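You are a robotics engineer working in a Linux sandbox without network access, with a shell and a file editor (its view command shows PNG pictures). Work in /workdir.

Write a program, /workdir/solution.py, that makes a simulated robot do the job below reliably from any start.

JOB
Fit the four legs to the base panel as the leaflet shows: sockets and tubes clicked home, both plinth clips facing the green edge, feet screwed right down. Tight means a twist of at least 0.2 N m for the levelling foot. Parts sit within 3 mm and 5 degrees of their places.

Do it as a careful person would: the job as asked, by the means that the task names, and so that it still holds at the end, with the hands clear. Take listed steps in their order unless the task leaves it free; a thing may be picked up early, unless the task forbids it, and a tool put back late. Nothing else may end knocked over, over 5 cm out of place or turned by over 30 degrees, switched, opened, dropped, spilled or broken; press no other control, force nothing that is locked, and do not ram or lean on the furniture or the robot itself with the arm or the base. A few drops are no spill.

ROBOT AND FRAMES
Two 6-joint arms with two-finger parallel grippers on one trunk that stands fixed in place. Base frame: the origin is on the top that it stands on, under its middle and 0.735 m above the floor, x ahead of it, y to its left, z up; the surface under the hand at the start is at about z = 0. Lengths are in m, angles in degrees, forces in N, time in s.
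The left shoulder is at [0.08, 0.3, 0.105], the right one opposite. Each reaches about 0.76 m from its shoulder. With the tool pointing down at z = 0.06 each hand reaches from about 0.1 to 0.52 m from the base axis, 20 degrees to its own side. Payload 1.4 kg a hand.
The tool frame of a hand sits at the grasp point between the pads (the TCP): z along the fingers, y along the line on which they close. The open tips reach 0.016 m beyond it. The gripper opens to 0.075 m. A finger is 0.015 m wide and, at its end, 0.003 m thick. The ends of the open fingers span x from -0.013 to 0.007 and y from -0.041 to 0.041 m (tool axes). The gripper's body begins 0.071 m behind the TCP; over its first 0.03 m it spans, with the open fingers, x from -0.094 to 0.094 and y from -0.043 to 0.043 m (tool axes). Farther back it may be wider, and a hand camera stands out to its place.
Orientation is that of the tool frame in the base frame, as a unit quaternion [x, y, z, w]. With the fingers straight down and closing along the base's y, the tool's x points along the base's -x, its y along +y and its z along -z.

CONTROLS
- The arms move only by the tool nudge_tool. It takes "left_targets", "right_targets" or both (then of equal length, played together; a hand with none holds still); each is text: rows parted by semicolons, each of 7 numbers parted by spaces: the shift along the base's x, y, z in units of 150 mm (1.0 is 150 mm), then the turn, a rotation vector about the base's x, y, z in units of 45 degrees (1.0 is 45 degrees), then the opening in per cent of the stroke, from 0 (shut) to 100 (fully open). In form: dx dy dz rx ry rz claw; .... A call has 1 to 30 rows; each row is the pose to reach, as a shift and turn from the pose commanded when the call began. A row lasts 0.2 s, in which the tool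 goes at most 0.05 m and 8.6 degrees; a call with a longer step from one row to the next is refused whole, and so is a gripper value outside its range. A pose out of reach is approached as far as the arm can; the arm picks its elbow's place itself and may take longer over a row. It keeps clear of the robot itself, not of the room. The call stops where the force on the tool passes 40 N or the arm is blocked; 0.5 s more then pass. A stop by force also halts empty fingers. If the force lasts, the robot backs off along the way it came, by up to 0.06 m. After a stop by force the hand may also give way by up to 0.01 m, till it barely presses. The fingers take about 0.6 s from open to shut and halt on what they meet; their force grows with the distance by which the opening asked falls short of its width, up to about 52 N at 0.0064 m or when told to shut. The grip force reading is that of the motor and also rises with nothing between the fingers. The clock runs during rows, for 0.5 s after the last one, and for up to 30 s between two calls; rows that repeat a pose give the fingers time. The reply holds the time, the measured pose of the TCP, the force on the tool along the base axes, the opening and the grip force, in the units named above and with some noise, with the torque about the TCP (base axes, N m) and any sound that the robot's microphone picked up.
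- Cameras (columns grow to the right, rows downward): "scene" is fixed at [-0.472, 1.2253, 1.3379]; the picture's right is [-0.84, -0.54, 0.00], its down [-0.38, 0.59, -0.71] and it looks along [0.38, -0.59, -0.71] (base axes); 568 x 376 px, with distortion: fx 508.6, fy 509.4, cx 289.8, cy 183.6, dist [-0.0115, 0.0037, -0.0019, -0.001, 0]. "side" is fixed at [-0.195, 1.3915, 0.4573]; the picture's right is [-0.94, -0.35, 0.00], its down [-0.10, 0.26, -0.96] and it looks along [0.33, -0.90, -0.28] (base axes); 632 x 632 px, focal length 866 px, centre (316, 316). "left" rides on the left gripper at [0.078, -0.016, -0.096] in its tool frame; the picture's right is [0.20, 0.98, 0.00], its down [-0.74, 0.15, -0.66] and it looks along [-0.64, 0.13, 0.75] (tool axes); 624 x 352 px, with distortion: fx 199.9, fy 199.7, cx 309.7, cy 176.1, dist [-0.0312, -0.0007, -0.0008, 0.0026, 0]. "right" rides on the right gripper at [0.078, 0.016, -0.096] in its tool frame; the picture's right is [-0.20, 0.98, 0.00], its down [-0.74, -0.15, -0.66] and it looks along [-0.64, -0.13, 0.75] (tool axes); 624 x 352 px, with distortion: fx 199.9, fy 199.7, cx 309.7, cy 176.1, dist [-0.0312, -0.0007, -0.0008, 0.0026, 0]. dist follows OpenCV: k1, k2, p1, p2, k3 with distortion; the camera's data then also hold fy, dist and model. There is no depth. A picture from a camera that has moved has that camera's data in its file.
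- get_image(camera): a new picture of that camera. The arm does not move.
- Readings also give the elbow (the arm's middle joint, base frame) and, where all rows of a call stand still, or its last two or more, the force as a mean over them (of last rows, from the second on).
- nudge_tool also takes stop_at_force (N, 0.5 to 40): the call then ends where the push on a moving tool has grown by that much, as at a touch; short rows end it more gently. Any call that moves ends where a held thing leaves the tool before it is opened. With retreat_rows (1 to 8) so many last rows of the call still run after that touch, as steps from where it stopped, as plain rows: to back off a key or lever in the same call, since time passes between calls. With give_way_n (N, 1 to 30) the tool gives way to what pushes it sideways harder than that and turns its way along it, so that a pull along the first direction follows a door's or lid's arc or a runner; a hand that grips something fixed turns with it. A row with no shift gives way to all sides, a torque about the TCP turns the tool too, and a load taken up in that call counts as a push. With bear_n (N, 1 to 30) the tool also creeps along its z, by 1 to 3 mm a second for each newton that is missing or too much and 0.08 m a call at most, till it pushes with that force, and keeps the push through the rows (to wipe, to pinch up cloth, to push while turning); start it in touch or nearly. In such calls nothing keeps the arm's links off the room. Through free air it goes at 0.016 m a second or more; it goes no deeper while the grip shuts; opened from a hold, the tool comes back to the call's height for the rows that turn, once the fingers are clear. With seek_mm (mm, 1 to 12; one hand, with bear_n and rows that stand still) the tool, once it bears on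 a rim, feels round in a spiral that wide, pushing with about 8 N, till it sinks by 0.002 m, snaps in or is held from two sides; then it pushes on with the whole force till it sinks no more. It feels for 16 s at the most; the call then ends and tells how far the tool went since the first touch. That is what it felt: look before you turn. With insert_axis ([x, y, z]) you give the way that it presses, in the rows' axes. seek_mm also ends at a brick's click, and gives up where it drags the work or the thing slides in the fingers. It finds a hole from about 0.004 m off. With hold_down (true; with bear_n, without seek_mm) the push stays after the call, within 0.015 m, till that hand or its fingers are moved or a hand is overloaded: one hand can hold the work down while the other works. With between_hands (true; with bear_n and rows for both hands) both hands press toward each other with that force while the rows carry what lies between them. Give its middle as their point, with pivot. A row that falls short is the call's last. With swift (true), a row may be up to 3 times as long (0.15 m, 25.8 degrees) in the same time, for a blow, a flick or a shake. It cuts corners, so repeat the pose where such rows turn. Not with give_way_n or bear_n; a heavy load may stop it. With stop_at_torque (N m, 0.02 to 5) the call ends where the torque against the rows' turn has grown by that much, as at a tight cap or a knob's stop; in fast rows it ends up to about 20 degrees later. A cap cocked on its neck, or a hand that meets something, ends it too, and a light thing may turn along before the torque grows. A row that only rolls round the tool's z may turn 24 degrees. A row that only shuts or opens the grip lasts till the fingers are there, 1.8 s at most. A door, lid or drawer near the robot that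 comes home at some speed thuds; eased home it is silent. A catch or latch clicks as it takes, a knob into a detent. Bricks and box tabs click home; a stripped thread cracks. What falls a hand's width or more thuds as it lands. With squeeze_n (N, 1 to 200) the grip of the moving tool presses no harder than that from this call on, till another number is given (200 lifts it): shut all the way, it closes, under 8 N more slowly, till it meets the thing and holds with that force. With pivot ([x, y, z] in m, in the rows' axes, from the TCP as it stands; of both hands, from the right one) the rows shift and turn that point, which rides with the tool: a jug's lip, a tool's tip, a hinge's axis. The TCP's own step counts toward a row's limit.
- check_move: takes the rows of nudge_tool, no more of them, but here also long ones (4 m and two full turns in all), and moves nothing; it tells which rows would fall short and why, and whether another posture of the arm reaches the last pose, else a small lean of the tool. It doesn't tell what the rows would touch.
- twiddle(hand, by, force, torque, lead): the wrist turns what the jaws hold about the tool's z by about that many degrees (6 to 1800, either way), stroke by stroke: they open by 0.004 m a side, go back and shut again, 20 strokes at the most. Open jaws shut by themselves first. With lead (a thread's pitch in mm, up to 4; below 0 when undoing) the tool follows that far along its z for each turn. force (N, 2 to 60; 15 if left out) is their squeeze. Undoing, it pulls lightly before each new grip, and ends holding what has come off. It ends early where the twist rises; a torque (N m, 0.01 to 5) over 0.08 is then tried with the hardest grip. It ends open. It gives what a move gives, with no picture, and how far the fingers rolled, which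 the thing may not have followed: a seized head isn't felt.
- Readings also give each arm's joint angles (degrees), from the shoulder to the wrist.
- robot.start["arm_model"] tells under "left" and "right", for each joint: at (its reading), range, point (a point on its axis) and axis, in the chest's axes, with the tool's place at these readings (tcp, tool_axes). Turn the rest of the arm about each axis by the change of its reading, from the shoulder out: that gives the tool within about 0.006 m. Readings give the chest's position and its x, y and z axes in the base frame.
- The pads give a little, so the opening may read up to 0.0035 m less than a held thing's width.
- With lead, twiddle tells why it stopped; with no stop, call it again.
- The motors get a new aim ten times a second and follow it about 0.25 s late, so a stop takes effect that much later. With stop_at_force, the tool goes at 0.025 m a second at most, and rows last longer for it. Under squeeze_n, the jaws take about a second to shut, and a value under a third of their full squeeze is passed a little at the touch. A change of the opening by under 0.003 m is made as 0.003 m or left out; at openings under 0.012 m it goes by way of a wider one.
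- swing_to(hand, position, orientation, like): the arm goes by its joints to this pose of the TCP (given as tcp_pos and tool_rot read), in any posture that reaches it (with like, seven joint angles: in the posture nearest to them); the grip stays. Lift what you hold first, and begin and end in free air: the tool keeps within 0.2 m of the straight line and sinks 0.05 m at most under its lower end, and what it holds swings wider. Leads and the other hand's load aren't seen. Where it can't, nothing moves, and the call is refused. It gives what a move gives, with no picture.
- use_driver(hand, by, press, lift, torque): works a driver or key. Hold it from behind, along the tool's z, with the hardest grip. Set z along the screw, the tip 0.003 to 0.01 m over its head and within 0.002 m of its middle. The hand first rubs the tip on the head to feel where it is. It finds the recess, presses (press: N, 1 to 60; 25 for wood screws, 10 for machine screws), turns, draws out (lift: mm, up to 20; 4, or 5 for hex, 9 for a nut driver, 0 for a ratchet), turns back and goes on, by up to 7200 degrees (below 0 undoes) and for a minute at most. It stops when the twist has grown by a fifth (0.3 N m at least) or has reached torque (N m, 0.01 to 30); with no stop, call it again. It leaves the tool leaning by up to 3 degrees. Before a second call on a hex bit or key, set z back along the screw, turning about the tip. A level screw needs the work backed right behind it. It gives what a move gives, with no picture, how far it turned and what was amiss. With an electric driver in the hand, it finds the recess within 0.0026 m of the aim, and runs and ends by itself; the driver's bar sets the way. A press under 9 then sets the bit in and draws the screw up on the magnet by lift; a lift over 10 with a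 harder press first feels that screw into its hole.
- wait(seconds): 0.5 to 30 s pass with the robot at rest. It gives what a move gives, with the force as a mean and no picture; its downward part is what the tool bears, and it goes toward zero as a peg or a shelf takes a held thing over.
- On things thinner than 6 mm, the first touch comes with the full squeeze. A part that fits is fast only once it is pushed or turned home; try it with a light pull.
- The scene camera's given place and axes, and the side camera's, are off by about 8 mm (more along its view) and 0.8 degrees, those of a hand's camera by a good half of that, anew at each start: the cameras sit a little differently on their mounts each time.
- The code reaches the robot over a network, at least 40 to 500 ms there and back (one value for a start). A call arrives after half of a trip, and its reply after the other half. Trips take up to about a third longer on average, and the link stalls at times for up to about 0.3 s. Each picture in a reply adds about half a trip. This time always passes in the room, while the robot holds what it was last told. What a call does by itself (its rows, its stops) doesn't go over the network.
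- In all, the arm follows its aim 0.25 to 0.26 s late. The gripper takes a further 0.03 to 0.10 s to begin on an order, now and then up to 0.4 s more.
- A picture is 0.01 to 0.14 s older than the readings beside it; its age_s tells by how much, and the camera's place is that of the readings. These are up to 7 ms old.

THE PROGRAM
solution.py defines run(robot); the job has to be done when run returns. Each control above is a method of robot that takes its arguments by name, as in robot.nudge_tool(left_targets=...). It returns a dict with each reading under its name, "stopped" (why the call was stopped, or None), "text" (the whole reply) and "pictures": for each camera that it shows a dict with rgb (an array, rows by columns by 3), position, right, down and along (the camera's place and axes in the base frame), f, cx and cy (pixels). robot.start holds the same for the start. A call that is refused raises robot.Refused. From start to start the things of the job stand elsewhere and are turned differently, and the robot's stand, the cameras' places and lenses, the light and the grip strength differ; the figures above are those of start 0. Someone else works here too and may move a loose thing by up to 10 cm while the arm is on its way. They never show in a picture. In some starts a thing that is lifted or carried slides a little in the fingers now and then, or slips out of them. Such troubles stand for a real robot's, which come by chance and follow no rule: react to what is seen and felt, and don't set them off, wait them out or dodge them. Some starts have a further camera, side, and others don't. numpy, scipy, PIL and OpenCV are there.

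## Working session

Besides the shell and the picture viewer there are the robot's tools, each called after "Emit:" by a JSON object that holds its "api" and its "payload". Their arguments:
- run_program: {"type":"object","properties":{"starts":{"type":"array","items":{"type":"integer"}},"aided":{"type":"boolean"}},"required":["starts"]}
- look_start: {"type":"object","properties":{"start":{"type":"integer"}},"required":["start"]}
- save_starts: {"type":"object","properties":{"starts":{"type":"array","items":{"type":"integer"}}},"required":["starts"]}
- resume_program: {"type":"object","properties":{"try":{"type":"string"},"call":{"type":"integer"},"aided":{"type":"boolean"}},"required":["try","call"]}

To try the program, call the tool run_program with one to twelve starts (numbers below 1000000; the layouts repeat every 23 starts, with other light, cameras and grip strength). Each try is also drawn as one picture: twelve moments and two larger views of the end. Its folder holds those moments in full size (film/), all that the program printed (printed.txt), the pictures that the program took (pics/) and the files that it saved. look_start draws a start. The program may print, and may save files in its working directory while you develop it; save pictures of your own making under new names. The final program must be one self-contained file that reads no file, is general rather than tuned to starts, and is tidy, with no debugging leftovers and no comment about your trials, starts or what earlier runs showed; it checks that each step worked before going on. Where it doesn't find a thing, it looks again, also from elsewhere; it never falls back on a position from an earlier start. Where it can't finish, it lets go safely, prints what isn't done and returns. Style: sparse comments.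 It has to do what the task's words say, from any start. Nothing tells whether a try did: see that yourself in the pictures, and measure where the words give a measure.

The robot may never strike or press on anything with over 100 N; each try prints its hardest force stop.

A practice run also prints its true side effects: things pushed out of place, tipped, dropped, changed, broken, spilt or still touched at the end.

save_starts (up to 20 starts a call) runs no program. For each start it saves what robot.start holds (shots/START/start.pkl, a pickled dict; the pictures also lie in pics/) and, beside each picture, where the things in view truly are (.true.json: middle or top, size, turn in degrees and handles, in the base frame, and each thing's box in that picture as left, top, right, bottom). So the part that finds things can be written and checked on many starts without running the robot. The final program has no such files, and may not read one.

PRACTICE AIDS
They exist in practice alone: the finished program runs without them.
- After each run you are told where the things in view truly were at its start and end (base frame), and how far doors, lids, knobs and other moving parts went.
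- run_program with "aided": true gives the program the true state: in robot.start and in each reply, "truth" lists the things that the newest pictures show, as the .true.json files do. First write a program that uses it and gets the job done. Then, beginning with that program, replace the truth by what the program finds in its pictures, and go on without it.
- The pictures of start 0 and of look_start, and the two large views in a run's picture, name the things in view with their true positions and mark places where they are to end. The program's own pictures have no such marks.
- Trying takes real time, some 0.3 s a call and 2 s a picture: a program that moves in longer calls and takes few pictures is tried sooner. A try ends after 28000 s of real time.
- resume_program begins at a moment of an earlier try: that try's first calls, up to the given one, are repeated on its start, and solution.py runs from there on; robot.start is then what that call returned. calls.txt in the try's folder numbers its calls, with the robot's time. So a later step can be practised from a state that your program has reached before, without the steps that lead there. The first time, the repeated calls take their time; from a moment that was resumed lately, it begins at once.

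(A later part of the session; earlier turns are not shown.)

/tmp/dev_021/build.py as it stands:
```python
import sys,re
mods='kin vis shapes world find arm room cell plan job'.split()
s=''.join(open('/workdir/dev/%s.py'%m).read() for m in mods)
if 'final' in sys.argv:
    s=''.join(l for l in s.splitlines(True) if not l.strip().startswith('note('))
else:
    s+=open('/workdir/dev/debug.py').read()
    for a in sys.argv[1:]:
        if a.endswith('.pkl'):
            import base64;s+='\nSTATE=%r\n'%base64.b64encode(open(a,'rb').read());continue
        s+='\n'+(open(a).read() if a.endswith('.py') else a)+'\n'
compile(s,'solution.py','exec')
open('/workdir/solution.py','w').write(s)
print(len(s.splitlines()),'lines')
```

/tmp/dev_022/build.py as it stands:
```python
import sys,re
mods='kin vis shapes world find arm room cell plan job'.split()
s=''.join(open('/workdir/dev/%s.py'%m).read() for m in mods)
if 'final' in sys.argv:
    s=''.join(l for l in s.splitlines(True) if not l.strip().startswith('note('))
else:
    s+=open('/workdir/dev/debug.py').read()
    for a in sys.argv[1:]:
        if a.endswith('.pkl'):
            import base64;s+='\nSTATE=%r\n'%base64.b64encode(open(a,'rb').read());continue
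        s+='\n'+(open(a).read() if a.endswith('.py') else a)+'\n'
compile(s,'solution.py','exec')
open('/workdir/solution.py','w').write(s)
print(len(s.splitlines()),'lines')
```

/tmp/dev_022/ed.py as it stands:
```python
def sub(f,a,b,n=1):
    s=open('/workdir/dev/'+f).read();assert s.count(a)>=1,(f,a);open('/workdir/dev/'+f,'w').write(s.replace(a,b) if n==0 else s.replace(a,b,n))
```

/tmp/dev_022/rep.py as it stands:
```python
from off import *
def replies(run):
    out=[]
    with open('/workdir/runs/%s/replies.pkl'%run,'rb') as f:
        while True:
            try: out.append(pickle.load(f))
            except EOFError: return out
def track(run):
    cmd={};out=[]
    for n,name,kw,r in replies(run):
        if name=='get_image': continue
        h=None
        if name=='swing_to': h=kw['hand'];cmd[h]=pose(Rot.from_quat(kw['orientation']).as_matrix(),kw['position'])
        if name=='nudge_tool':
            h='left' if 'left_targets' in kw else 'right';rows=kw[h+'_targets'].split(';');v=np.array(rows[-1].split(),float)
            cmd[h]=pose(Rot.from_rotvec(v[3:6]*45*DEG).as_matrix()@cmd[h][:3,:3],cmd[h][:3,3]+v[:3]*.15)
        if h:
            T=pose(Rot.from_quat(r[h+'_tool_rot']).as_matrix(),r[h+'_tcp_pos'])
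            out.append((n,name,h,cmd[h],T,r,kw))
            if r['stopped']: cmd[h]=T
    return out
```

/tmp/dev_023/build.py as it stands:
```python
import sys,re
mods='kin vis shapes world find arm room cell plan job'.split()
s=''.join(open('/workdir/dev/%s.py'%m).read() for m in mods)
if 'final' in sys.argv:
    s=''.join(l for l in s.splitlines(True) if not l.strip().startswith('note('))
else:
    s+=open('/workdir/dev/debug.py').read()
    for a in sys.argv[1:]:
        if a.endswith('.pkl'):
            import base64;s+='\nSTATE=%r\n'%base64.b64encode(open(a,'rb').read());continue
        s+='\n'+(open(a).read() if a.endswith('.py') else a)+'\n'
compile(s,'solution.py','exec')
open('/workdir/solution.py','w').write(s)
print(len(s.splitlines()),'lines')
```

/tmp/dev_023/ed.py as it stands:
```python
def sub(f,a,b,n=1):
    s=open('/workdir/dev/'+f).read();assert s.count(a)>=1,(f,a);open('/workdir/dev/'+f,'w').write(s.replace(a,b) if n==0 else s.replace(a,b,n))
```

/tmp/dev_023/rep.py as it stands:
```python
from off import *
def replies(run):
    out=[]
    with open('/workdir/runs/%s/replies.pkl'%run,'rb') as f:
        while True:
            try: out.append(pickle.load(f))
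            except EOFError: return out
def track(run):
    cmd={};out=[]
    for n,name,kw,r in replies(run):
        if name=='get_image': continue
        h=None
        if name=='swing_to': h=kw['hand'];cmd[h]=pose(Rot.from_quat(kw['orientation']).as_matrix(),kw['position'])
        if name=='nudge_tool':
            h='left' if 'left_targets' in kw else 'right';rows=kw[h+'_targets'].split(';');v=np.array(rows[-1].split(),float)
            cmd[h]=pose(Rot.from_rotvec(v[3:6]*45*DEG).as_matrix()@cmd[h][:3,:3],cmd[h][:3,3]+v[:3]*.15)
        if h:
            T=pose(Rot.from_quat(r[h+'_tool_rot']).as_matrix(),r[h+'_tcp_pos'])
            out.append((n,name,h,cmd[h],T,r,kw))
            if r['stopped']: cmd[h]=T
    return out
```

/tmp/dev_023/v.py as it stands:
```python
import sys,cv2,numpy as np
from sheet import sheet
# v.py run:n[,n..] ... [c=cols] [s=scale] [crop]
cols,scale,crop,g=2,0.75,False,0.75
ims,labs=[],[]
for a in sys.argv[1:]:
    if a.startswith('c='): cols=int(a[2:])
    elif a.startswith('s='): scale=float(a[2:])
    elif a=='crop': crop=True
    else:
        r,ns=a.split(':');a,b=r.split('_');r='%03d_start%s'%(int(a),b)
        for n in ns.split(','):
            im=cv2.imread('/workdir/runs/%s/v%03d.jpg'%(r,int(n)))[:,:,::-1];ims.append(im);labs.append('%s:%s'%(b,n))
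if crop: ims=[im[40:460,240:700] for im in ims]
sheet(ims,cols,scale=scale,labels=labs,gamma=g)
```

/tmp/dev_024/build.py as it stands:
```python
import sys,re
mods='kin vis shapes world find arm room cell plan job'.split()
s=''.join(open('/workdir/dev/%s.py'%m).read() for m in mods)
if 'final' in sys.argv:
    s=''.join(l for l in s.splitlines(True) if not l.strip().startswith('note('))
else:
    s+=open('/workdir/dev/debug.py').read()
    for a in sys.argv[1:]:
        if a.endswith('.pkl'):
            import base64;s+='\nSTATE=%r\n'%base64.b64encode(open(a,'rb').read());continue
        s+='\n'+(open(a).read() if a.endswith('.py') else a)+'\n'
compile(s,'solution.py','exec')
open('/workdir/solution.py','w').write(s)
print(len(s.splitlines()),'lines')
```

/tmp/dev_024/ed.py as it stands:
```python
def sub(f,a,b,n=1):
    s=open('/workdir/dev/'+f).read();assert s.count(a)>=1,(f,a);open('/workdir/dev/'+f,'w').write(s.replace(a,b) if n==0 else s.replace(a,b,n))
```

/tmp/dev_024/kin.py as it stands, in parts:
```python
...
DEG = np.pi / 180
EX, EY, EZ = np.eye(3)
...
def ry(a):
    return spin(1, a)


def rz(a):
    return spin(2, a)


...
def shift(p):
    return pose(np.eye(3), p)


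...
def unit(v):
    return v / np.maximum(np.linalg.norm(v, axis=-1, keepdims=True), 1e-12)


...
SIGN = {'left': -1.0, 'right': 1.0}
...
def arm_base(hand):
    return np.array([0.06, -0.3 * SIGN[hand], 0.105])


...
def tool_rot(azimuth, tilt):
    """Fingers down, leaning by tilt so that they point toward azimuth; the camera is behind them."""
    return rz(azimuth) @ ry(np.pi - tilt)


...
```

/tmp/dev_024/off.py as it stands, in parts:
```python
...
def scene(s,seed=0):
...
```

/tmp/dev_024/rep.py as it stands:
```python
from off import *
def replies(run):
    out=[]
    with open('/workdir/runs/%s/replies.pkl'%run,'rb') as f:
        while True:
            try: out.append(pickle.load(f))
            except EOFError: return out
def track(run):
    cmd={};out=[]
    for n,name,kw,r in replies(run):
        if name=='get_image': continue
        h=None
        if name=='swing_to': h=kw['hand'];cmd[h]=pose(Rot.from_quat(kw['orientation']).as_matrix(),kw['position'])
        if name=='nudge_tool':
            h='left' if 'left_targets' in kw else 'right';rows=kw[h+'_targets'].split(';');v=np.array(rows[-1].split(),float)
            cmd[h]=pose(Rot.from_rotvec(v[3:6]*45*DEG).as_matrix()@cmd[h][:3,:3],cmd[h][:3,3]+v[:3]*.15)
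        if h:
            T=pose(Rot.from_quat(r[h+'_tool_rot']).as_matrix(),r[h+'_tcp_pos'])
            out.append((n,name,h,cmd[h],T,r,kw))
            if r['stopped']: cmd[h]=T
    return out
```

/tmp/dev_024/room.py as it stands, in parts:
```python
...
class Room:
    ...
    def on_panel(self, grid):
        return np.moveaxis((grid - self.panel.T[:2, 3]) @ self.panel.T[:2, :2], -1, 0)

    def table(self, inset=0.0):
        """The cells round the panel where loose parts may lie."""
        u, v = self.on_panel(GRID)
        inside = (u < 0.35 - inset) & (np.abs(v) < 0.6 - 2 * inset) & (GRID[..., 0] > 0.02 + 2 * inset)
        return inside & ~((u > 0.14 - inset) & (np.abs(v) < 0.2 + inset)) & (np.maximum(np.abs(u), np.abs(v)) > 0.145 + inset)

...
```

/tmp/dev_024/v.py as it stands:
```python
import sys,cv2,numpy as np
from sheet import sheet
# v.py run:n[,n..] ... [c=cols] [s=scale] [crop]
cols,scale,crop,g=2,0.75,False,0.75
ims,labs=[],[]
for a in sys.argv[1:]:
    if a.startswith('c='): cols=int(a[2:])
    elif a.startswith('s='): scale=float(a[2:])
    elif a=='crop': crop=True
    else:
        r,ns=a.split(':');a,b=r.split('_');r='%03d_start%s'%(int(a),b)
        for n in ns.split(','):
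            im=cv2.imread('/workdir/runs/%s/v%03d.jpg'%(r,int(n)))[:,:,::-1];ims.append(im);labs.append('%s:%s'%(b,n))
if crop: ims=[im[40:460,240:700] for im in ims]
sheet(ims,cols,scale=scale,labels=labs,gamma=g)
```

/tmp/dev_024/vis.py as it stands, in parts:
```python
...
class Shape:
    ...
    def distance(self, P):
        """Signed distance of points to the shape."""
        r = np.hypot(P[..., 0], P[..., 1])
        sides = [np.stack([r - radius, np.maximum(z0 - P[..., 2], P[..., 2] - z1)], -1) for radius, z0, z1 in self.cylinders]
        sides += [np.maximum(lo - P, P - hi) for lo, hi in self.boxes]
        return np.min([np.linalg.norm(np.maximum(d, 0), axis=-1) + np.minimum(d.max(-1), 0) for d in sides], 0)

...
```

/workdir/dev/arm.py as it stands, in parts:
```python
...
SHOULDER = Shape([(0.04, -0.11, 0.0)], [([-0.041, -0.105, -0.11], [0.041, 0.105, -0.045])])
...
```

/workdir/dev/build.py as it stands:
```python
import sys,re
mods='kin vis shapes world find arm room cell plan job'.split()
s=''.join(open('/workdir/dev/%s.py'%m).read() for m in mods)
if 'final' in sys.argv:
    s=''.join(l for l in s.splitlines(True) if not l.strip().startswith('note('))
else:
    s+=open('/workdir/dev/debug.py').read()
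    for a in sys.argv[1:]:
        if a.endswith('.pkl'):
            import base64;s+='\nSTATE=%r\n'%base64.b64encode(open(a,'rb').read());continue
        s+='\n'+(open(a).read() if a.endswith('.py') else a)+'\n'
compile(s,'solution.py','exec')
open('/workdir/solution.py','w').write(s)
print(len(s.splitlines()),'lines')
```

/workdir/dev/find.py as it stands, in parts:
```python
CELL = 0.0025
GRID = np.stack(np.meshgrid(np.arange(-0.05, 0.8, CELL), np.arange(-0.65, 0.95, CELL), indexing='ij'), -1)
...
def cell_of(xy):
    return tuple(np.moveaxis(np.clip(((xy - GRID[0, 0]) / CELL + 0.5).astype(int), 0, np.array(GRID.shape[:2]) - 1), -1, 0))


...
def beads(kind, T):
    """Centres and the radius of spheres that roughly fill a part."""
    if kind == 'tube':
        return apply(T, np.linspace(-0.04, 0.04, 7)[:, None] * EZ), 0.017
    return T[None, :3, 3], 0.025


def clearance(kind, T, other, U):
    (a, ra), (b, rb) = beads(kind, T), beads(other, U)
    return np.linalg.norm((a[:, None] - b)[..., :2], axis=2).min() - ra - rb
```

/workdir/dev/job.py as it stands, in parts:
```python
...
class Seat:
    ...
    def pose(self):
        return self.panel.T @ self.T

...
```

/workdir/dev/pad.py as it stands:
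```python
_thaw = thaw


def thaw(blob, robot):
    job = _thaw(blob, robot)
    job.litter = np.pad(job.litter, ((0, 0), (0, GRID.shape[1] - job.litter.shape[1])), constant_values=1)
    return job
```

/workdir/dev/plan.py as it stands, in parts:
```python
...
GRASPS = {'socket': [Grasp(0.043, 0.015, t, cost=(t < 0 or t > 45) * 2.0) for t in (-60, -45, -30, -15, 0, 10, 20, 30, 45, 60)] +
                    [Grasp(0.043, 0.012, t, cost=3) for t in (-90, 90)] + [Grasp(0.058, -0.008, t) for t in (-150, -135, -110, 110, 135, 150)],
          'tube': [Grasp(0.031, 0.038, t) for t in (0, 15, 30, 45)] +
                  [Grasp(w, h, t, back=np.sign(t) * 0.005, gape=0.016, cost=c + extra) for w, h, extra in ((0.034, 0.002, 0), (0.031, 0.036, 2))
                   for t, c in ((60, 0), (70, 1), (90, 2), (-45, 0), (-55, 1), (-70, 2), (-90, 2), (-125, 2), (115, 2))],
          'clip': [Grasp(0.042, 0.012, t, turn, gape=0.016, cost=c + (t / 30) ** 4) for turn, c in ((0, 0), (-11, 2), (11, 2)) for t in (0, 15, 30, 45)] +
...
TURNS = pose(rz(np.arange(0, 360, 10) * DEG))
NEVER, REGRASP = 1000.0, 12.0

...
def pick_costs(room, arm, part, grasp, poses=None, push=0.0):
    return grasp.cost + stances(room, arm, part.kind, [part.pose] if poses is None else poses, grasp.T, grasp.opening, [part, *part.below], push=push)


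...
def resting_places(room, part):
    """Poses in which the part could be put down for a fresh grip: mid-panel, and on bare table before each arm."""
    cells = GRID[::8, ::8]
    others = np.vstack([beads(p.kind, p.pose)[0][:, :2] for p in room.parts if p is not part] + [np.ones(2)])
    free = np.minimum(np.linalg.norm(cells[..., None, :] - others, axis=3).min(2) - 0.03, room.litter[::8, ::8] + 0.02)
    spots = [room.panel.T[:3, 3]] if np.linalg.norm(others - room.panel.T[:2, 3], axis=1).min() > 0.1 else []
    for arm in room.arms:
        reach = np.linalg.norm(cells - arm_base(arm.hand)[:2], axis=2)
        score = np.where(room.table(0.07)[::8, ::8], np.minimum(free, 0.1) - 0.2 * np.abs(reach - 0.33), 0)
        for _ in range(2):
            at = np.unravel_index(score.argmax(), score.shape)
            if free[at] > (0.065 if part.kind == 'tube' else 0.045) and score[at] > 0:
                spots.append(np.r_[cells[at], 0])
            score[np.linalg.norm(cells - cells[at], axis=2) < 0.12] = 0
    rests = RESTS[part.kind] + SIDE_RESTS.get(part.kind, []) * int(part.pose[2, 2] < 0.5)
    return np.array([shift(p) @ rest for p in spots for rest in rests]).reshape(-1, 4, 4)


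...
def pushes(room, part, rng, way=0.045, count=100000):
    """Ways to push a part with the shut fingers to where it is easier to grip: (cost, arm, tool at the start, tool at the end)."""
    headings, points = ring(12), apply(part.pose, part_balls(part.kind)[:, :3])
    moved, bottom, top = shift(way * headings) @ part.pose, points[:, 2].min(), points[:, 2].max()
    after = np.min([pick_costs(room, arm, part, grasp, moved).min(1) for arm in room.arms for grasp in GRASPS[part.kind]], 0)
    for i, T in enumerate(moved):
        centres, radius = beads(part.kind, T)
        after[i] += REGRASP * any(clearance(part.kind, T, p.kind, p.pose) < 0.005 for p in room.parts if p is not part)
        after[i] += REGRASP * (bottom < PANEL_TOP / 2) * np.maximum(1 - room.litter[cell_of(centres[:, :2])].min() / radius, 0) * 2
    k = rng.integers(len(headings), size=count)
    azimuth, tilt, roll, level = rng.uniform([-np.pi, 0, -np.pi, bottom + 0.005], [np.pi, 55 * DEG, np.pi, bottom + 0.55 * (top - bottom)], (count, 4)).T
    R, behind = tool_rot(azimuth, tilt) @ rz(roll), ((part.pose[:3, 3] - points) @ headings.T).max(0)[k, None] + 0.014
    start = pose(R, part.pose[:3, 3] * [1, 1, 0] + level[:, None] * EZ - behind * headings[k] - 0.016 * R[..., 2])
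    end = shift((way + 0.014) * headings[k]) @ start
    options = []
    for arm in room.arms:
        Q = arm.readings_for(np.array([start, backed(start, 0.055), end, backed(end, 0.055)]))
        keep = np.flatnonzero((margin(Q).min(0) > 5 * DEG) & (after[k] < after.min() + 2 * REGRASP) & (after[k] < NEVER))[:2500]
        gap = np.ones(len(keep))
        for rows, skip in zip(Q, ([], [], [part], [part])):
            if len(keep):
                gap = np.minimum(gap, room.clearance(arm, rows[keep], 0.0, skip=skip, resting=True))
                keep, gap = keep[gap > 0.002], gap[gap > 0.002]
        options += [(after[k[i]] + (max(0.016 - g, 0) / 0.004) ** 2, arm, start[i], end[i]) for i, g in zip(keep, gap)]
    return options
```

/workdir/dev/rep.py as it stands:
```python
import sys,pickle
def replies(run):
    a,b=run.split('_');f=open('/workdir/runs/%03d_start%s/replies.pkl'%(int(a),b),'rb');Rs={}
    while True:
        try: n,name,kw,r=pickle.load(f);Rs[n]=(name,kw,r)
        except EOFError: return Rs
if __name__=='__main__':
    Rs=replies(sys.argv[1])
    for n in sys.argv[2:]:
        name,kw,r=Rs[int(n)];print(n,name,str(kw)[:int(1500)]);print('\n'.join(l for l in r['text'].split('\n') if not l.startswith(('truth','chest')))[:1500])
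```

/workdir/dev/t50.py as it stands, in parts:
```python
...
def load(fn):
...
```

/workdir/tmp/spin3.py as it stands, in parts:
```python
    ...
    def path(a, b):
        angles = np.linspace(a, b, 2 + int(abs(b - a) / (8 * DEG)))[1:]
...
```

```bash
cd /workdir/dev; cat t41.py; echo ------; cat t42.py; grep -h -E " DROP " ../runs/023_*/notes.txt | cut -d' ' -f4- | sed 's/  */ /g' | cut -c1-150
```

```text
from off import *
rng=np.random.default_rng(0);tot=0;bad=[]
for s in range(23):
    job=scene(s);tab=job.table()
    for p in job.parts:
        T0=p.T
        for k in range(3):
            a=rng.uniform(0,6.3);d=rng.uniform(.05,.1)
            T=shift([d*np.cos(a),d*np.sin(a),0])@T0
            c,r=beads(p.kind,T)
            u,v=job.on_panel(c[:,:2])
            if not tab[cell_of(c[:,:2])].all() or (np.maximum(abs(u),abs(v))<.16+r).any() or any(clearance(p.kind,T,o.kind,o.T)<0.005 for o in job.parts if o is not p): continue
            p.T=T;tot+=1
            cost=min(pick_costs(job,a,p,g).min() for a in job.arms for g in GRASPS[p.kind])
            if cost>20:
                bad.append(cost);print(s,p.kind,T[:3,3].round(3),'r %.3f'%min(np.linalg.norm(T[:2,3]-arm_base(h)[:2]) for h in SIGN),'u,v',u.mean().round(2),v.mean().round(2),'cost %.0f'%cost,flush=True)
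        p.T=T0
print(tot,len(bad),sum(b>=1000 for b in bad))
------
from off import *
kind=sys.argv[1];rng=np.random.default_rng(int(sys.argv[2]))
for n in range(int(sys.argv[3])):
    s=rng.integers(23);job=scene(s)
    job.litter=cv2.distanceTransform((np.abs(job.on_panel(GRID)).max(0)>.155).astype(np.uint8),cv2.DIST_L2,5)*CELL
    order=list(COUNT)
    job.parts=[p for p in job.parts if order.index(p.kind)>order.index(kind)]
    seat=Seat(job.panel,kind,rng.integers(4))
    for k in order[:order.index(kind)]:
        for h in ([0,1] if k=='clip' else range(4)):
            p=job.add(k,Seat(job.panel,k,h).pose);p.attach(job.panel)
            if h==seat.hole: seat.below.append(p)
    tab=job.table(0.03)
    while True:
        xy=job.panel.T[:2,3]+rng.normal(0,.17,2)
        onp=np.abs(xy-job.panel.T[:2,3]).max()<.11
        T=shift([*xy,.018*onp])@pose(rz(rng.uniform(0,6.3)))@OVERTURNED[kind][rng.choice([0,1,1])]
        if (tab[cell_of(xy)] or onp) and all(clearance(kind,T,o.kind,o.pose)>0.003 for o in job.parts): break
    p=job.add(kind,T);t0=time.time()
    p,a,g,c=job.choose([seat])
    d=seat_costs(job,a,p,g,seat).min()
    print(s,T[:3,3].round(2),T[:3,2].round(2),'%s%d c%.0f'%(a.hand[0],g.tilt,c),'direct %.0f'%d,'rest',job.rests and '%.0f'%job.rests[1].min(),'%.0fs'%(time.time()-t0),flush=True)
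socket low [0.274 0.25 0.039] [0.013 -0.005 1.0] -> [([0.272, 0.249, 0.038], -57.0, 13)]
tube low [0.454 0.25 0.109] [-0.018 0.0 1.0] -> [([0.478, 0.202, 0.053], -87.0, 115)]
clip [0.275 0.076 0.154] [0.015 0.025 1.0] -> [([0.31, -0.121, 0.009], 108.0, 180)]
foot low [0.454 0.079 0.154] [0.003 -0.013 1.0] -> [([0.455, 0.079, 0.134], -125.0, 0)]
socket low [0.456 -0.025 0.045] [0.008 0.003 1.0] -> [([0.458, -0.021, 0.038], -46.0, 8)]
socket low [0.276 0.147 0.031] [0.007 -0.003 1.0] -> [([0.275, 0.149, 0.034], -162.0, 2)]
tube [0.272 0.148 0.124] [0.02 -0.013 1.0] -> [([0.276, 0.159, 0.104], -133.0, 20)]
clip [0.274 -0.022 0.157] [0.011 0.008 1.0] -> [([0.097, -0.079, 0.009], -173.0, 180)]
clip low [0.276 0.148 0.111] [0.005 -0.005 1.0] -> [([0.268, 0.148, 0.059], -82.0, 1)]
foot [0.346 -0.077 0.182] [-0.084 -0.05 0.995] -> [([0.479, -0.111, 0.021], 56.0, 180)]
foot [0.274 0.147 0.175] [0.005 -0.003 1.0] -> [([0.411, 0.193, 0.039], -80.0, 180)]
foot low [0.454 -0.023 0.154] [0.008 0.006 1.0] -> [([0.454, -0.02, 0.134], -11.0, 0)]
socket low [0.466 0.053 0.039] [0.004 0.007 1.0] -> [([0.455, 0.05, 0.038], -150.0, 0)]
foot [0.431 -0.126 0.275] [-0.189 -0.033 0.982] -> [([0.395, -0.092, 0.039], 46.0, 0)]
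socket low [0.452 0.075 0.051] [-0.017 0.003 1.0] -> [([0.453, 0.08, 0.038], -116.0, 6)]
socket low [0.448 0.246 0.054] [-0.004 0.0 1.0] -> [([0.439, 0.25, 0.04], -140.0, 28)]
socket low [0.267 0.08 0.046] [-0.023 -0.008 1.0] -> [([0.272, 0.075, 0.038], -71.0, 15)]
socket low [0.266 0.249 0.029] [0.005 -0.004 1.0] -> [([0.273, 0.25, 0.032], 37.0, 4)]
tube low [0.267 0.076 0.095] [0.002 0.0 1.0] -> [([0.264, 0.071, 0.095], 60.0, 16)]
clip [0.352 0.032 0.164] [-0.05 -0.048 0.998] -> [([0.451, -0.022, 0.027], -128.0, 0)]
foot [0.401 -0.089 0.101] [0.135 -0.055 0.989] -> [([0.348, -0.191, 0.026], 29.0, 74)]
foot [0.53 -0.049 0.264] [-0.181 -0.096 0.979] -> [([0.621, -0.12, 0.026], -179.0, 74)]
socket [0.432 -0.061 0.075] [-0.017 -0.018 1.0] -> [([0.354, -0.137, 0.028], -91.0, 0)]
socket low [0.355 0.287 0.057] [0.009 -0.006 1.0] -> [([0.355, 0.286, 0.028], -90.0, 0)]
socket low [0.277 0.149 0.031] [-0.001 0.01 1.0] -> [([0.275, 0.149, 0.035], 32.0, 2)]
tube low [0.458 -0.018 0.107] [-0.004 -0.003 1.0] -> [([0.455, -0.02, 0.078], -89.0, 0)]
tube low [0.28 -0.021 0.108] [-0.003 0.013 1.0] -> [([0.269, -0.006, 0.095], -51.0, 18)]
clip [0.275 -0.021 0.155] [0.017 -0.019 1.0] -> [([0.232, 0.104, 0.027], -144.0, 180)]
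clip low [0.276 0.148 0.115] [0.01 0.032 0.999] -> [([0.268, 0.15, 0.059], -96.0, 0)]
foot low [0.277 0.151 0.138] [0.009 -0.009 1.0] -> [([0.274, 0.15, 0.134], -135.0, 0)]
foot low [0.459 -0.018 0.154] [-0.003 0.008 1.0] -> [([0.455, -0.02, 0.134], 36.0, 0)]
socket low [0.457 0.253 0.038] [0.012 -0.013 1.0] -> [([0.455, 0.249, 0.038], 17.0, 2)]
clip low [0.276 0.083 0.119] [-0.001 0.025 1.0] -> [([0.267, 0.081, 0.09], -94.0, 7)]
foot [0.558 0.316 0.256] [-0.167 0.062 0.984] -> [([0.669, 0.575, 0.021], -29.0, 180)]
foot [0.413 0.589 0.063] [-0.727 0.425 -0.539] -> []
socket [0.262 0.006 0.1] [0.162 -0.037 0.986] -> [([0.413, -0.12, 0.026], -41.0, 105)]
tube low [0.398 0.028 0.106] [-0.026 0.017 1.0] -> [([0.405, 0.029, 0.078], -78.0, 1)]
tube [0.394 0.215 0.159] [-0.072 -0.152 0.986] -> [([0.419, 0.299, 0.017], 80.0, 90)]
socket low [0.451 0.076 0.027] [0.016 -0.004 1.0] -> [([0.455, 0.078, 0.034], -36.0, 5)]
socket low [0.456 0.246 0.037] [0.021 -0.005 1.0] -> [([0.455, 0.25, 0.038], -115.0, 2)]
socket low [0.276 0.249 0.031] [0.007 0.001 1.0] -> [([0.275, 0.251, 0.034], -60.0, 0)]
clip [0.269 0.077 0.165] [0.004 -0.001 1.0] -> [([0.367, -0.089, 0.009], -19.0, 0)]
clip low [0.276 0.249 0.127] [0.009 0.001 1.0] -> [([0.268, 0.25, 0.059], -84.0, 0)]
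foot [0.325 -0.173 0.119] [-0.027 0.01 1.0] -> [([0.212, -0.273, 0.021], 33.0, 180)]
socket low [0.455 0.08 0.045] [0.003 0.007 1.0] -> [([0.456, 0.08, 0.038], -161.0, 2)]
socket low [0.274 0.082 0.047] [-0.006 -0.004 1.0] -> [([0.275, 0.08, 0.038], -60.0, 1)]
socket low [0.277 0.25 0.046] [-0.01 0.005 1.0] -> [([0.271, 0.251, 0.038], 134.0, 8)]
tube low [0.153 -0.154 0.047] [0.967 -0.255 0.0] -> [([0.157, -0.15, 0.017], 75.0, 90)]
tube [0.364 0.166 0.096] [0.02 1.0 -0.022] -> [([0.384, 0.225, 0.035], -15.0, 90)]
clip [0.308 0.047 0.281] [-0.043 -0.242 0.969] -> [([0.338, 0.07, 0.027], -69.0, 0)]
foot [0.264 0.089 0.21] [-0.102 0.031 0.994] -> []
socket low [0.458 -0.021 0.03] [0.018 0.001 1.0] -> [([0.454, -0.017, 0.035], 15.0, 8)]
socket low [0.457 0.153 0.045] [-0.002 -0.006 1.0] -> [([0.456, 0.149, 0.038], -93.0, 2)]
socket low [0.272 0.152 0.029] [0.009 -0.009 1.0] -> [([0.275, 0.15, 0.034], -10.0, 1)]
clip low [0.273 0.151 0.141] [0.001 0.01 1.0] -> [([0.267, 0.149, 0.093], -85.0, 9)]
foot low [0.275 -0.018 0.136] [0.018 0.005 1.0] -> [([0.274, -0.02, 0.134], -179.0, 0)]
socket low [0.462 -0.019 0.048] [-0.006 0.006 1.0] -> [([0.455, -0.02, 0.039], 151.0, 1)]
socket [0.46 0.151 0.059] [0.009 -0.002 1.0] -> [([0.401, 0.2, 0.04], -73.0, 33)]
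tube low [0.457 0.151 0.083] [0.029 -0.021 0.999] -> [([0.454, 0.15, 0.078], -85.0, 0)]
tube [0.3 -0.205 0.082] [0.873 0.005 0.488] -> [([0.263, -0.224, 0.017], 81.0, 90)]
clip [0.28 0.15 0.163] [0.005 -0.002 1.0] -> [([0.303, 0.198, 0.027], -101.0, 17)]
foot [0.357 -0.09 0.178] [-0.101 -0.033 0.994] -> []
foot [0.459 0.152 0.17] [0.01 -0.004 1.0] -> [([0.486, 0.452, 0.026], 105.0, 74)]
```

```bash
cd /workdir/runs; for d in 01[5-9]_* 02[0124]_*; do [ -f $d/notes.txt ] && grep -v -E "align|fits|said|truth" $d/notes.txt | grep -B3 -A0 -E "TROUBLE.*(left the tool|slipped)" | cut -c1-110 | tr '\n' '|' | sed "s/^/$d: /;s/$/\n/;s/--|/\n   /g;s/the commanded pose is now the measured one//g" | cut -c1-420; done
```

```text
021_start12: 918 #679 in hand 0.0564 [0.8 -0.0 -1.3 0.3 0.9 0.7] True|918 #679 deliver 0 0.1058|918 #679 travel right [55.5 30.6 50.5 80.1 -23.8 -50.8] 2|920 #680 TROUBLE the right arm: stopped in row 6 (right hand): the held thing left the tool; the commanded pos|
022_start15: 888 #601 deliver 1 24.89|888 #601 put down 12.41 [0.25 0.57 0.009] [0.0 0.0 1.0]|888 #601 travel left [54.1 11.2 107.8 51.9 13.3 50.5] 2|892 #602 TROUBLE the left arm stopped in row 13 (left hand): the held thing left the tool; the commanded pose |
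024_start53: 497 #352 in hand 0.0294 [-0.1 -0.1 0.0 4.3 -0.3 7.2] True|497 #352 deliver 3 0.4433|497 #352 travel left [-27.0 22.9 67.8 69.4 -25.1 -46.7] 1|500 #353 TROUBLE the left arm stopped in row 7 (left hand): the held thing left the tool; the commanded pose i|
024_start60: 260 #165 in hand 0.0408 [-0.6 0.2 -1.2 -0.1 -0.3 -0.3] True|260 #165 deliver 0 0.1141|260 #165 travel right [37.8 6.8 107.5 60.5 -0.3 -2.3] 2|263 #166 TROUBLE the right arm stopped in row 9 (right hand): the held thing left the tool; the commanded pose|
   2005 #1168 travel right [-95.0 -15.0 100.0 80.0 -0.0 -0.0] 1|2010 #1169 travel left [-18.8 10.9 103.0 37.6 2.1 3.4] 1|2027 #1180 gripped 0.0568 [0.7 0.3 1.2 -1.3 -0.1 -1.2]|2028 #1181 TROUBLE the left arm stopped in row 5 (left hand): the held thing left the tool; the commanded pose|
024_start63: 339 #246 in hand 0.0331 [-1.7 0.2 -0.3 0.9 -0.6 -0.8] True|339 #246 deliver 2 3.759|339 #246 travel right [52.3 40.5 67.0 68.8 43.6 -100.0] 2|341 #247 TROUBLE the right arm stopped in row 5 (right hand): the held thing left the tool; the commanded pose|
024_start67: 665 #482 tried [-1.9 0.3 34.5 0.8 -0.1] [0.6 2.1 0.5]|667 #485 in hand 0.0411 [1.2 0.2 0.1 0.0 1.0 -0.2] True|667 #485 clip [-1.2 -0.3 22.2 0.6 -0.1] -0.08865 [0.3 1.4 0.6]|670 #486 TROUBLE the clip slipped out|
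```

```bash
cd /workdir/dev; export OMP_NUM_THREADS=1 OPENBLAS_NUM_THREADS=1; timeout 560 python3 t41.py | tail -n 40
```

```text
9 tube [ 0.13 -0.24  0.02] r 0.091 u,v -0.24 -0.31 cost 34
9 tube [0.38 0.44 0.02] r 0.349 u,v 0.01 0.37 cost 34
10 socket [0.14 0.32 0.02] r 0.087 u,v -0.22 0.16 cost 39
10 socket [0.17 0.35 0.02] r 0.119 u,v -0.2 0.19 cost 1000
10 socket [0.09 0.34 0.02] r 0.053 u,v -0.27 0.18 cost 1000
11 foot [ 0.65 -0.07  0.02] r 0.633 u,v 0.28 -0.23 cost 1000
11 foot [0.13 0.39 0.02] r 0.117 u,v -0.23 0.23 cost 32
12 clip [ 0.66 -0.07  0.01] r 0.641 u,v 0.29 -0.24 cost 1000
12 clip [ 0.61 -0.07  0.01] r 0.592 u,v 0.24 -0.24 cost 1000
12 tube [ 0.06 -0.18  0.02] r 0.119 u,v -0.31 -0.35 cost 34
12 tube [0.33 0.53 0.02] r 0.351 u,v -0.04 0.36 cost 32
13 clip [ 0.59 -0.18  0.01] r 0.543 u,v 0.22 -0.25 cost 1000
13 foot [0.08 0.38 0.02] r 0.085 u,v -0.29 0.32 cost 1000
13 tube [ 0.17 -0.26  0.02] r 0.116 u,v -0.19 -0.33 cost 33
14 clip [0.63 0.22 0.01] r 0.573 u,v 0.26 0.25 cost 1000
14 foot [0.13 0.29 0.02] r 0.075 u,v -0.23 0.32 cost 1000
15 socket [0.13 0.3  0.03] r 0.066 u,v -0.24 0.13 cost 1000
15 tube [ 0.13 -0.19  0.02] r 0.126 u,v -0.24 -0.36 cost 1000
15 tube [ 0.07 -0.19  0.02] r 0.115 u,v -0.29 -0.35 cost 1000
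15 foot [0.7  0.59 0.02] r 0.702 u,v 0.33 0.42 cost 1000
15 foot [0.69 0.6  0.02] r 0.698 u,v 0.33 0.43 cost 31
15 foot [0.69 0.62 0.02] r 0.706 u,v 0.33 0.45 cost 1000
16 socket [0.12 0.39 0.03] r 0.108 u,v -0.25 0.23 cost 37
16 foot [0.14 0.38 0.02] r 0.113 u,v -0.22 0.21 cost 33
16 tube [ 0.07 -0.21  0.02] r 0.091 u,v -0.29 -0.37 cost 1000
17 clip [ 0.66 -0.2   0.01] r 0.603 u,v 0.29 -0.27 cost 1000
17 socket [0.12 0.27 0.02] r 0.069 u,v -0.24 0.2 cost 1000
17 tube [0.12 0.39 0.02] r 0.112 u,v -0.24 0.33 cost 1000
17 tube [ 0.12 -0.31  0.02] r 0.059 u,v -0.25 -0.38 cost 1000
17 foot [0.66 0.32 0.02] r 0.602 u,v 0.3 0.25 cost 34
18 foot [0.6  0.3  0.02] r 0.538 u,v 0.23 0.23 cost 1000
19 socket [0.11 0.34 0.03] r 0.067 u,v -0.25 0.18 cost 1000
19 tube [0.51 0.42 0.02] r 0.471 u,v 0.15 0.26 cost 33
20 socket [0.1  0.34 0.02] r 0.061 u,v -0.26 0.18 cost 1000
21 clip [ 0.7  -0.11  0.01] r 0.668 u,v 0.34 -0.28 cost 1000
22 socket [0.09 0.28 0.02] r 0.030 u,v -0.28 0.22 cost 1000
22 socket [ 0.05 -0.01  0.02] r 0.295 u,v -0.31 -0.07 cost 35
22 tube [ 0.11 -0.21  0.02] r 0.107 u,v -0.25 -0.27 cost 1000
22 socket [ 0.53 -0.15  0.02] r 0.490 u,v 0.16 -0.21 cost 32
691 60 41
```

```bash
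cd /workdir/dev; export OMP_NUM_THREADS=1 OPENBLAS_NUM_THREADS=1; cat > t57.py <<'EOF'
from off import *
import os
def mk(s):
    job=scene(s);job.litter=cv2.distanceTransform((np.abs(job.on_panel(GRID)).max(0)>.155).astype(np.uint8),cv2.DIST_L2,5)*CELL
    return job
if not os.path.exists('../tmp/bad.pkl'):
    rng=np.random.default_rng(0);bad=[]
    for s in range(23):
        job=mk(s);tab=job.table()
        for i,p in enumerate(job.parts):
            T0=p.T
            if 0.22<min(np.linalg.norm(T0[:2,3]-arm_base(h)[:2]) for h in SIGN)<0.43: continue
            for k in range(3):
                a=rng.uniform(0,6.3);d=rng.uniform(.05,.1)
                T=shift([d*np.cos(a),d*np.sin(a),0])@T0
                c,r=beads(p.kind,T);u,v=job.on_panel(c[:,:2])
                if not tab[cell_of(c[:,:2])].all() or (np.maximum(abs(u),abs(v))<.16+r).any() or any(clearance(p.kind,T,o.kind,o.T)<0.005 for o in job.parts if o is not p): continue
                if min(SHOULDER.distance(c-arm_base(h)).min() for h in SIGN)<r+0.005: continue
                p.T=T
                if min(pick_costs(job,a,p,g).min() for a in job.arms for g in GRASPS[p.kind])>=NEVER: bad.append((s,i,T))
            p.T=T0
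    bad+=[(7,4+k,pose(rz(a*DEG)@ry(np.pi/2),[.522,.769,.017])) for k,a in enumerate((162,120))]
    pickle.dump(bad,open('../tmp/bad.pkl','wb'))
bad=pickle.load(open('../tmp/bad.pkl','rb'))
for s,i,T in bad[int(sys.argv[1])::2]:
    job=mk(s);p=job.parts[i]
    if abs(T[2,3]-.017)<1e-4 and p.kind!='tube': p=[p for p in job.parts if p.kind=='tube'][0]
    p.T=T;out='';t0=time.time()
    for n in range(4):
        o=pushes(job,p,job.rng)
        if not o: out+=' none';break
        c,a,st,en=min(o,key=lambda o:o[0]);d=unit((en-st)[:3,3])
        p.T=shift(0.045*d)@p.T
        k=min(pick_costs(job,a,p,g).min() for a in job.arms for g in GRASPS[p.kind])
        out+=' %d:%.0f(tilt %.0f z %.3f)->%.0f'%(len(o),c,np.degrees(np.arccos(-st[2,2])),(st@[0,0,.016,1])[2],k)
        if k<NEVER: break
    print(s,p.kind,T[:2,3].round(2),'r %.2f'%min(np.linalg.norm(T[:2,3]-arm_base(h)[:2]) for h in SIGN),out,'%.0fs'%(time.time()-t0),flush=True)
EOF
jobs; pgrep -f replay.py; timeout 570 python3 t57.py 0
```

```text
1 clip [ 0.67 -0.16] r 0.62  215:9(tilt 45 z 0.007)->3 3s
1 foot [0.66 0.4 ] r 0.61  none 3s
11 clip [0.56 0.38] r 0.50  2:14(tilt 32 z 0.009)->3 4s
13 clip [ 0.61 -0.19] r 0.56  189:7(tilt 43 z 0.007)->5 3s
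14 tube [ 0.14 -0.39] r 0.11  9:13(tilt 26 z 0.011)->10 4s
17 clip [ 0.56 -0.16] r 0.52  170:3(tilt 52 z 0.009)->3 5s
22 tube [ 0.17 -0.32] r 0.11  110:6(tilt 47 z 0.016)->2 5s
7 tube [0.52 0.77] r 0.66  none 2s
```

```bash
cd /workdir/dev; export OMP_NUM_THREADS=1 OPENBLAS_NUM_THREADS=1; timeout 570 python3 t57.py 1; python3 - <<'EOF'
from ed import sub
sub('plan.py','''    for i, T in enumerate(moved):
        centres, radius = beads(part.kind, T)
''','''    off_range = [np.min([np.abs(np.linalg.norm(T[..., :2, 3] - arm_base(hand)[:2], axis=-1) - EASY_REACH) for hand in SIGN], 0) for T in (part.pose, moved)]
    gain = (off_range[0] - off_range[1]) / way
    after = np.where((after >= NEVER) & (gain > 0.4), 200 - 40 * gain, after)
    for i, T in enumerate(moved):
        centres, radius = beads(part.kind, T)
''')
sub('plan.py','''    azimuth, tilt, roll, level = rng.uniform([-np.pi, 0, -np.pi, bottom + 0.005], [np.pi, 55 * DEG, np.pi, bottom + 0.55 * (top - bottom)], (count, 4)).T
    R, behind = tool_rot(azimuth, tilt) @ rz(roll), ((part.pose[:3, 3] - points) @ headings.T).max(0)[k, None] + 0.014
    start = pose(R, part.pose[:3, 3] * [1, 1, 0] + level[:, None] * EZ - behind * headings[k] - 0.016 * R[..., 2])
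    end = shift((way + 0.014) * headings[k]) @ start
''','''    azimuth, tilt, roll, level, lead = rng.uniform([-np.pi, 0, -np.pi, bottom + 0.005, 0.014], [np.pi, 60 * DEG, np.pi, bottom + 0.6 * (top - bottom), 0.045], (count, 5)).T
    R, behind = tool_rot(azimuth, tilt) @ rz(roll), ((part.pose[:3, 3] - points) @ headings.T).max(0)[k] + lead
    start = pose(R, part.pose[:3, 3] * [1, 1, 0] + level[:, None] * EZ - behind[:, None] * headings[k] - 0.016 * R[..., 2])
    end = shift((way + np.minimum(lead, 0.025))[:, None] * headings[k]) @ start
''')
sub('plan.py',"NEVER, REGRASP = 1000.0, 12.0","NEVER, REGRASP, EASY_REACH = 1000.0, 12.0, 0.33")
sub('plan.py',"np.abs(reach - 0.33)","np.abs(reach - EASY_REACH)")
EOF
echo; python3 t57.py 0; python3 t57.py 1
```

```text
1 foot [0.63 0.38] r 0.58  none 4s
4 clip [0.63 0.39] r 0.58  none 4s
11 clip [0.54 0.38] r 0.49  none 4s
14 clip [ 0.63 -0.25] r 0.57  none 3s
16 foot [ 0.62 -0.05] r 0.61  none 4s
22 socket [0.15 0.38] r 0.12  16:9(tilt 13 z 0.016)->3 6s
7 tube [0.52 0.77] r 0.66  none 3s

1 clip [ 0.67 -0.16] r 0.62  168:7(tilt 37 z 0.008)->7 3s
1 foot [0.66 0.4 ] r 0.61  none 4s
11 clip [0.56 0.38] r 0.50  18:10(tilt 49 z 0.007)->3 5s
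13 clip [ 0.61 -0.19] r 0.56  270:3(tilt 45 z 0.010)->1 3s
14 tube [ 0.14 -0.39] r 0.11  21:11(tilt 23 z 0.015)->10 5s
17 clip [ 0.56 -0.16] r 0.52  180:3(tilt 50 z 0.010)->3 4s
22 tube [ 0.17 -0.32] r 0.11  135:3(tilt 51 z 0.019)->2 5s
7 tube [0.52 0.77] r 0.66  44:181(tilt 55 z 0.016)->1000 138:163(tilt 46 z 0.020)->1000 374:10(tilt 46 z 0.016)->10 10s
1 foot [0.63 0.38] r 0.58  none 3s
4 clip [0.63 0.39] r 0.58  none 3s
11 clip [0.54 0.38] r 0.49  16:8(tilt 52 z 0.007)->3 4s
14 clip [ 0.63 -0.25] r 0.57  none 4s
16 foot [ 0.62 -0.05] r 0.61  2:16(tilt 58 z 0.024)->7 3s
22 socket [0.15 0.38] r 0.12  22:6(tilt 13 z 0.013)->3 5s
7 tube [0.52 0.77] r 0.66  60:181(tilt 49 z 0.012)->1000 12:7(tilt 46 z 0.020)->5 6s
```

```bash
cd /workdir/dev; python3 build.py ../runs/024_start53/state0653.pkl pad.py
```

```text
2206 lines
```

Emit:
{"api": "resume_program", "payload": {"try": "024_start53", "call": 653, "aided": true}}

```text
start 53: the program ran to its end; ended at 1571 s after 308 calls; force stops 1, the hardest at 40 N; side effects: none; picture: runs/026_start53/film.png
truly, at the start (base frame, m): plinth clip middle [0.444, 0.449, 0.009], turned -167.0 degrees; plinth clip middle [0.533, -0.313, 0.009], turned 99.0 degrees; leg socket middle [0.24, 0.253, 0.028], turned -83.0 degrees; leg tube middle [0.213, 0.376, 0.054], turned -62.0 degrees; levelling foot middle [0.415, 0.251, 0.021], turned -91.0 degrees; leg socket middle [0.183, -0.137, 0.022], turned -102.0 degrees; leg tube middle [0.284, -0.341, 0.017], turned 143.0 degrees; levelling foot middle [0.512, -0.155, 0.021], turned -135.0 degrees; leg socket middle [0.331, 0.264, 0.028], turned -83.0 degrees; leg tube middle [0.331, 0.461, 0.017], turned 150.0 degrees; levelling foot middle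 [0.131, 0.391, 0.021], turned 49.0 degrees; leg socket middle [0.334, -0.145, 0.028], turned -84.0 degrees; leg tube middle [0.26, -0.244, 0.017], turned -15.0 degrees; levelling foot middle [0.422, -0.207, 0.021], turned -84.0 degrees; socket block middle [0.285, 0.258, 0.009], turned -83.0 degrees; socket block middle [0.289, -0.149, 0.009], turned -84.0 degrees
truly, at the end (base frame, m): plinth clip middle [0.444, 0.449, 0.009], turned -167.0 degrees; plinth clip middle [0.533, -0.313, 0.009], turned 99.0 degrees; leg socket middle [0.454, 0.15, 0.028], turned -102.0 degrees; leg tube middle [0.454, 0.15, 0.077], turned -151.0 degrees; levelling foot middle [0.415, 0.251, 0.021], turned -91.0 degrees; leg socket middle [0.454, -0.02, 0.028], turned 153.0 degrees; leg tube middle [0.455, -0.02, 0.077], turned 152.0 degrees; levelling foot middle [0.512, -0.155, 0.021], turned -135.0 degrees; leg socket middle [0.274, 0.15, 0.028], turned -100.0 degrees; leg tube middle [0.518, 0.768, 0.017], turned 74.0 degrees; levelling foot middle [0.131, 0.391, 0.021], turned 49.0 degrees; leg tube middle [0.274, -0.02, 0.077], turned 49.0 degrees; levelling foot middle [0.422, -0.207, 0.021], turned -84.0 degrees; long green tile middle [0.14, 0.654, 0.009], turned 0.0 degrees; grid yoke middle [0.235, -0.475, 0.022], turned -90.0 degrees; long green tile middle [0.14, 0.723, 0.009], turned 0.0 degrees
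Stopped: gave up on the front left tube
Not done: the front left tube, the front right clip, the front left clip, the front right foot, the front left foot, the back right foot, the back left foot
```

```bash
cd /workdir/dev; grep -v -E "align|travel" ../runs/026_start53/notes.txt | awk '/found/{f=1} f' | cut -c1-190 | grep -v -E "fits v[0-9]+( p[^ ]*)?$" | head -n 60
```

```text
1178 #792 found tube 0.8976 [0.522 0.769 0.017] [-0.949 0.315 0.0]
1178 #792 found tube 0.5624 [0.416 0.851 0.054] [0.0 0.0 -1.0]
1178 #792 fits v237 t51/0.96/0.2
1178 #792 fits v240 t20/0.65/1.2
1178 #792 fits v241 t59/0.93/1.4
1178 #792 fits v244 t77/0.97/1.8
1178 #792 choose [[1048.0]]
1178 #792 shove 213.3 left [0.491 0.842 0.026] [0.509 0.774 0.026]
1204 #798 fits v252 t132/0.83/1.6
1233 #816 found tube 0.8934 [0.524 0.768 0.017] [-0.958 0.286 0.0]
1233 #816 fits v256 t72/0.92/0.3
1233 #816 fits v257 t72/0.93/0.7
1233 #816 fits v258 t83/0.94/0.7
1233 #816 choose [[1048.0]]
1233 #816 shove 214.5 left [0.494 0.834 0.028] [0.512 0.767 0.028]
1250 #820 fits v259 t128/0.92/1.5
1252 #821 said ['stopped in row 5 (left hand): the force on the tool passed its limit at 40 N (the readings are from after the stop); the commanded pose is now the measured one']
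1252 #821 TROUBLE the left arm stopped in row 5 (left hand): the force on the tool passed its limit at 40 N (the readings are from after the stop); the commanded pose is now the measured one
1278 #839 found tube 0.9248 [0.525 0.767 0.017] [-0.958 0.286 0.0]
1278 #839 fits v263 t72/0.94/0.3
1278 #839 fits v264 t68/0.93/0.7
1278 #839 fits v265 t72/0.94/0.3
1278 #839 choose [[1048.0]]
1278 #839 TROUBLE no tube can be reached
1289 #841 choose [[1048.0]]
1289 #841 TROUBLE no tube can be reached
1298 #843 choose [[1048.0]]
1298 #843 shove 211.2 left [0.494 0.839 0.03] [0.512 0.772 0.03]
1314 #848 fits v266 t123/1.00/1.5
1346 #867 found tube 0.9271 [0.524 0.768 0.017] [-0.959 0.283 0.0]
1346 #867 fits v270 t74/0.96/0.3
1346 #867 fits v271 t75/0.95/0.9
1346 #867 fits v272 t74/0.96/1.1
1346 #867 choose [[1048.0]]
1346 #867 TROUBLE no tube can be reached
1356 #869 choose [[1048.0]]
1356 #869 shove 216.3 left [0.495 0.84 0.03] [0.513 0.772 0.03]
1371 #873 fits v273 t129/0.98/1.4
1398 #890 found tube 0.8767 [0.525 0.768 0.017] [-0.959 0.282 0.0]
1398 #890 fits v277 t76/0.93/0.4
1398 #890 fits v278 t77/0.91/1.2
1398 #890 fits v279 t76/0.93/0.3
1398 #890 choose [[1048.0]]
1398 #890 TROUBLE no tube can be reached
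1408 #892 choose [[1048.0]]
1408 #892 TROUBLE no tube can be reached
1416 #894 choose [[1048.0]]
1416 #894 shove 216.3 left [0.495 0.84 0.027] [0.513 0.773 0.027]
1430 #898 fits v280 t140/0.88/1.5
1461 #917 found tube 0.8837 [0.524 0.768 0.017] [-0.966 0.259 0.0]
1461 #917 fits v284 t76/0.95/0.3
1461 #917 fits v285 t53/0.87/1.6
1461 #917 fits v286 t76/0.96/0.5
1461 #917 choose [[1048.0]]
1461 #917 TROUBLE no tube can be reached
1472 #919 choose [[1048.0]]
1472 #919 TROUBLE no tube can be reached
1480 #921 choose [[1048.0]]
1480 #921 TROUBLE no tube can be reached
1488 #923 choose [[1048.0]]
```

```bash
cd /workdir/dev; python3 v.py 26_53:252,259,266,256 c=2 s=0.7; awk '/shove 213/{f=1} f' ../runs/026_start53/notes.txt | head -n 12 | cut -c1-200; for n in 799 800 801 802 803 821; do python3 rep.py 26_53 $n | cut -c1-250 | grep -E "left_(tcp_pos|force)|^[0-9]" ; done
```

```text
1178 #792 shove 213.3 left [0.491 0.842 0.026] [0.509 0.774 0.026]
1178 #792 travel right [-95.0 -15.0 100.0 80.0 -0.0 -0.0] 1
1198 #794 travel left [48.7 49.7 64.5 8.3 0.1 69.6] 1
1204 #798 fits v252 t132/0.83/1.6
1206 #799   align [0.1 -3.5 5.1 -0.1 -0.2 0.1] [-0.0 3.1 -1.0 -2.8 0.5 0.1]
1207 #800   align [-0.3 -3.8 4.1 0.0 -0.2 0.1] [-0.1 4.3 -0.2 -3.7 1.9 0.8]
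1208 #801   align [-0.1 -3.6 4.0 0.0 -0.2 0.1] [-0.1 4.6 -0.2 -3.6 2.7 0.2]
1209 #802   align [-0.1 -3.6 4.0 0.0 -0.2 0.1] [-0.1 4.6 -0.2 -3.6 2.5 0.2]
1217 #805 travel left [54.7 25.7 68.4 69.5 30.6 -107.2] 1
1226 #809 fits v253
1226 #809 travel left [54.7 25.7 68.4 69.5 30.6 -107.2] 1
1229 #812 fits v254
799 nudge_tool {'left_targets': '0.00284 0.03491 -0.10707 -0.00978 0.00121 0.02155 0.00000; 0.03632 0.06132 -0.18379 -0.00916 0.00045 0.02125 0.00000; 0.06369 0.09043 -0.26222 -0.00996 0.00052 0.02424 0.00000; 0.08943 0.11770 -0.34380 -0.01307 0.0027
left_tcp_pos: [0.4815, 0.8408, 0.0502]
left_force: [-7.1, -8.0, 3.8]
800 nudge_tool {'left_targets': '0.01879 -0.01263 -0.11596 -0.01038 0.00800 -0.03184 0.00000; 0.01879 -0.01263 -0.11596 -0.01038 0.00800 -0.03184 0.00000'}
left_tcp_pos: [0.4813, 0.8434, 0.0495]
left_force: [-10.0, -11.9, 7.9]
801 nudge_tool {'left_targets': '0.00797 -0.01267 -0.03407 -0.02033 -0.00743 -0.00730 0.00000; 0.00797 -0.01267 -0.03407 -0.02033 -0.00743 -0.00730 0.00000'}
left_tcp_pos: [0.4817, 0.8432, 0.0492]
left_force: [-9.4, -11.7, 8.9]
802 nudge_tool {'left_targets': '-0.00182 0.00139 -0.00002 0.00114 0.00091 0.00217 0.00000; -0.00182 0.00139 -0.00002 0.00114 0.00091 0.00217 0.00000'}
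left_tcp_pos: [0.4817, 0.8432, 0.0491]
left_force: [-10.6, -11.6, 8.7]
803 nudge_tool {'left_targets': '0.00003 0.00004 0.00011 0.00005 -0.00004 0.00000 0.00000; 0.00003 0.00004 0.00011 0.00005 -0.00004 0.00000 0.00000'}
left_tcp_pos: [0.4817, 0.8433, 0.0491]
left_force: [-9.6, -13.0, 9.2]
821 nudge_tool {'left_targets': '0.09607 0.02547 -0.01393 0.01183 -0.03429 -0.01240 0.00000; 0.12311 0.05895 -0.08902 0.01360 -0.03580 -0.00944 0.00000; 0.15532 0.08769 -0.16522 0.01352 -0.03831 -0.00894 0.00000; 0.18685 0.11568 -0.24284 0.01244 -0.0
left_tcp_pos: [0.4821, 0.8304, 0.0552]
left_force: [0.8, 1.2, 0.0]
```

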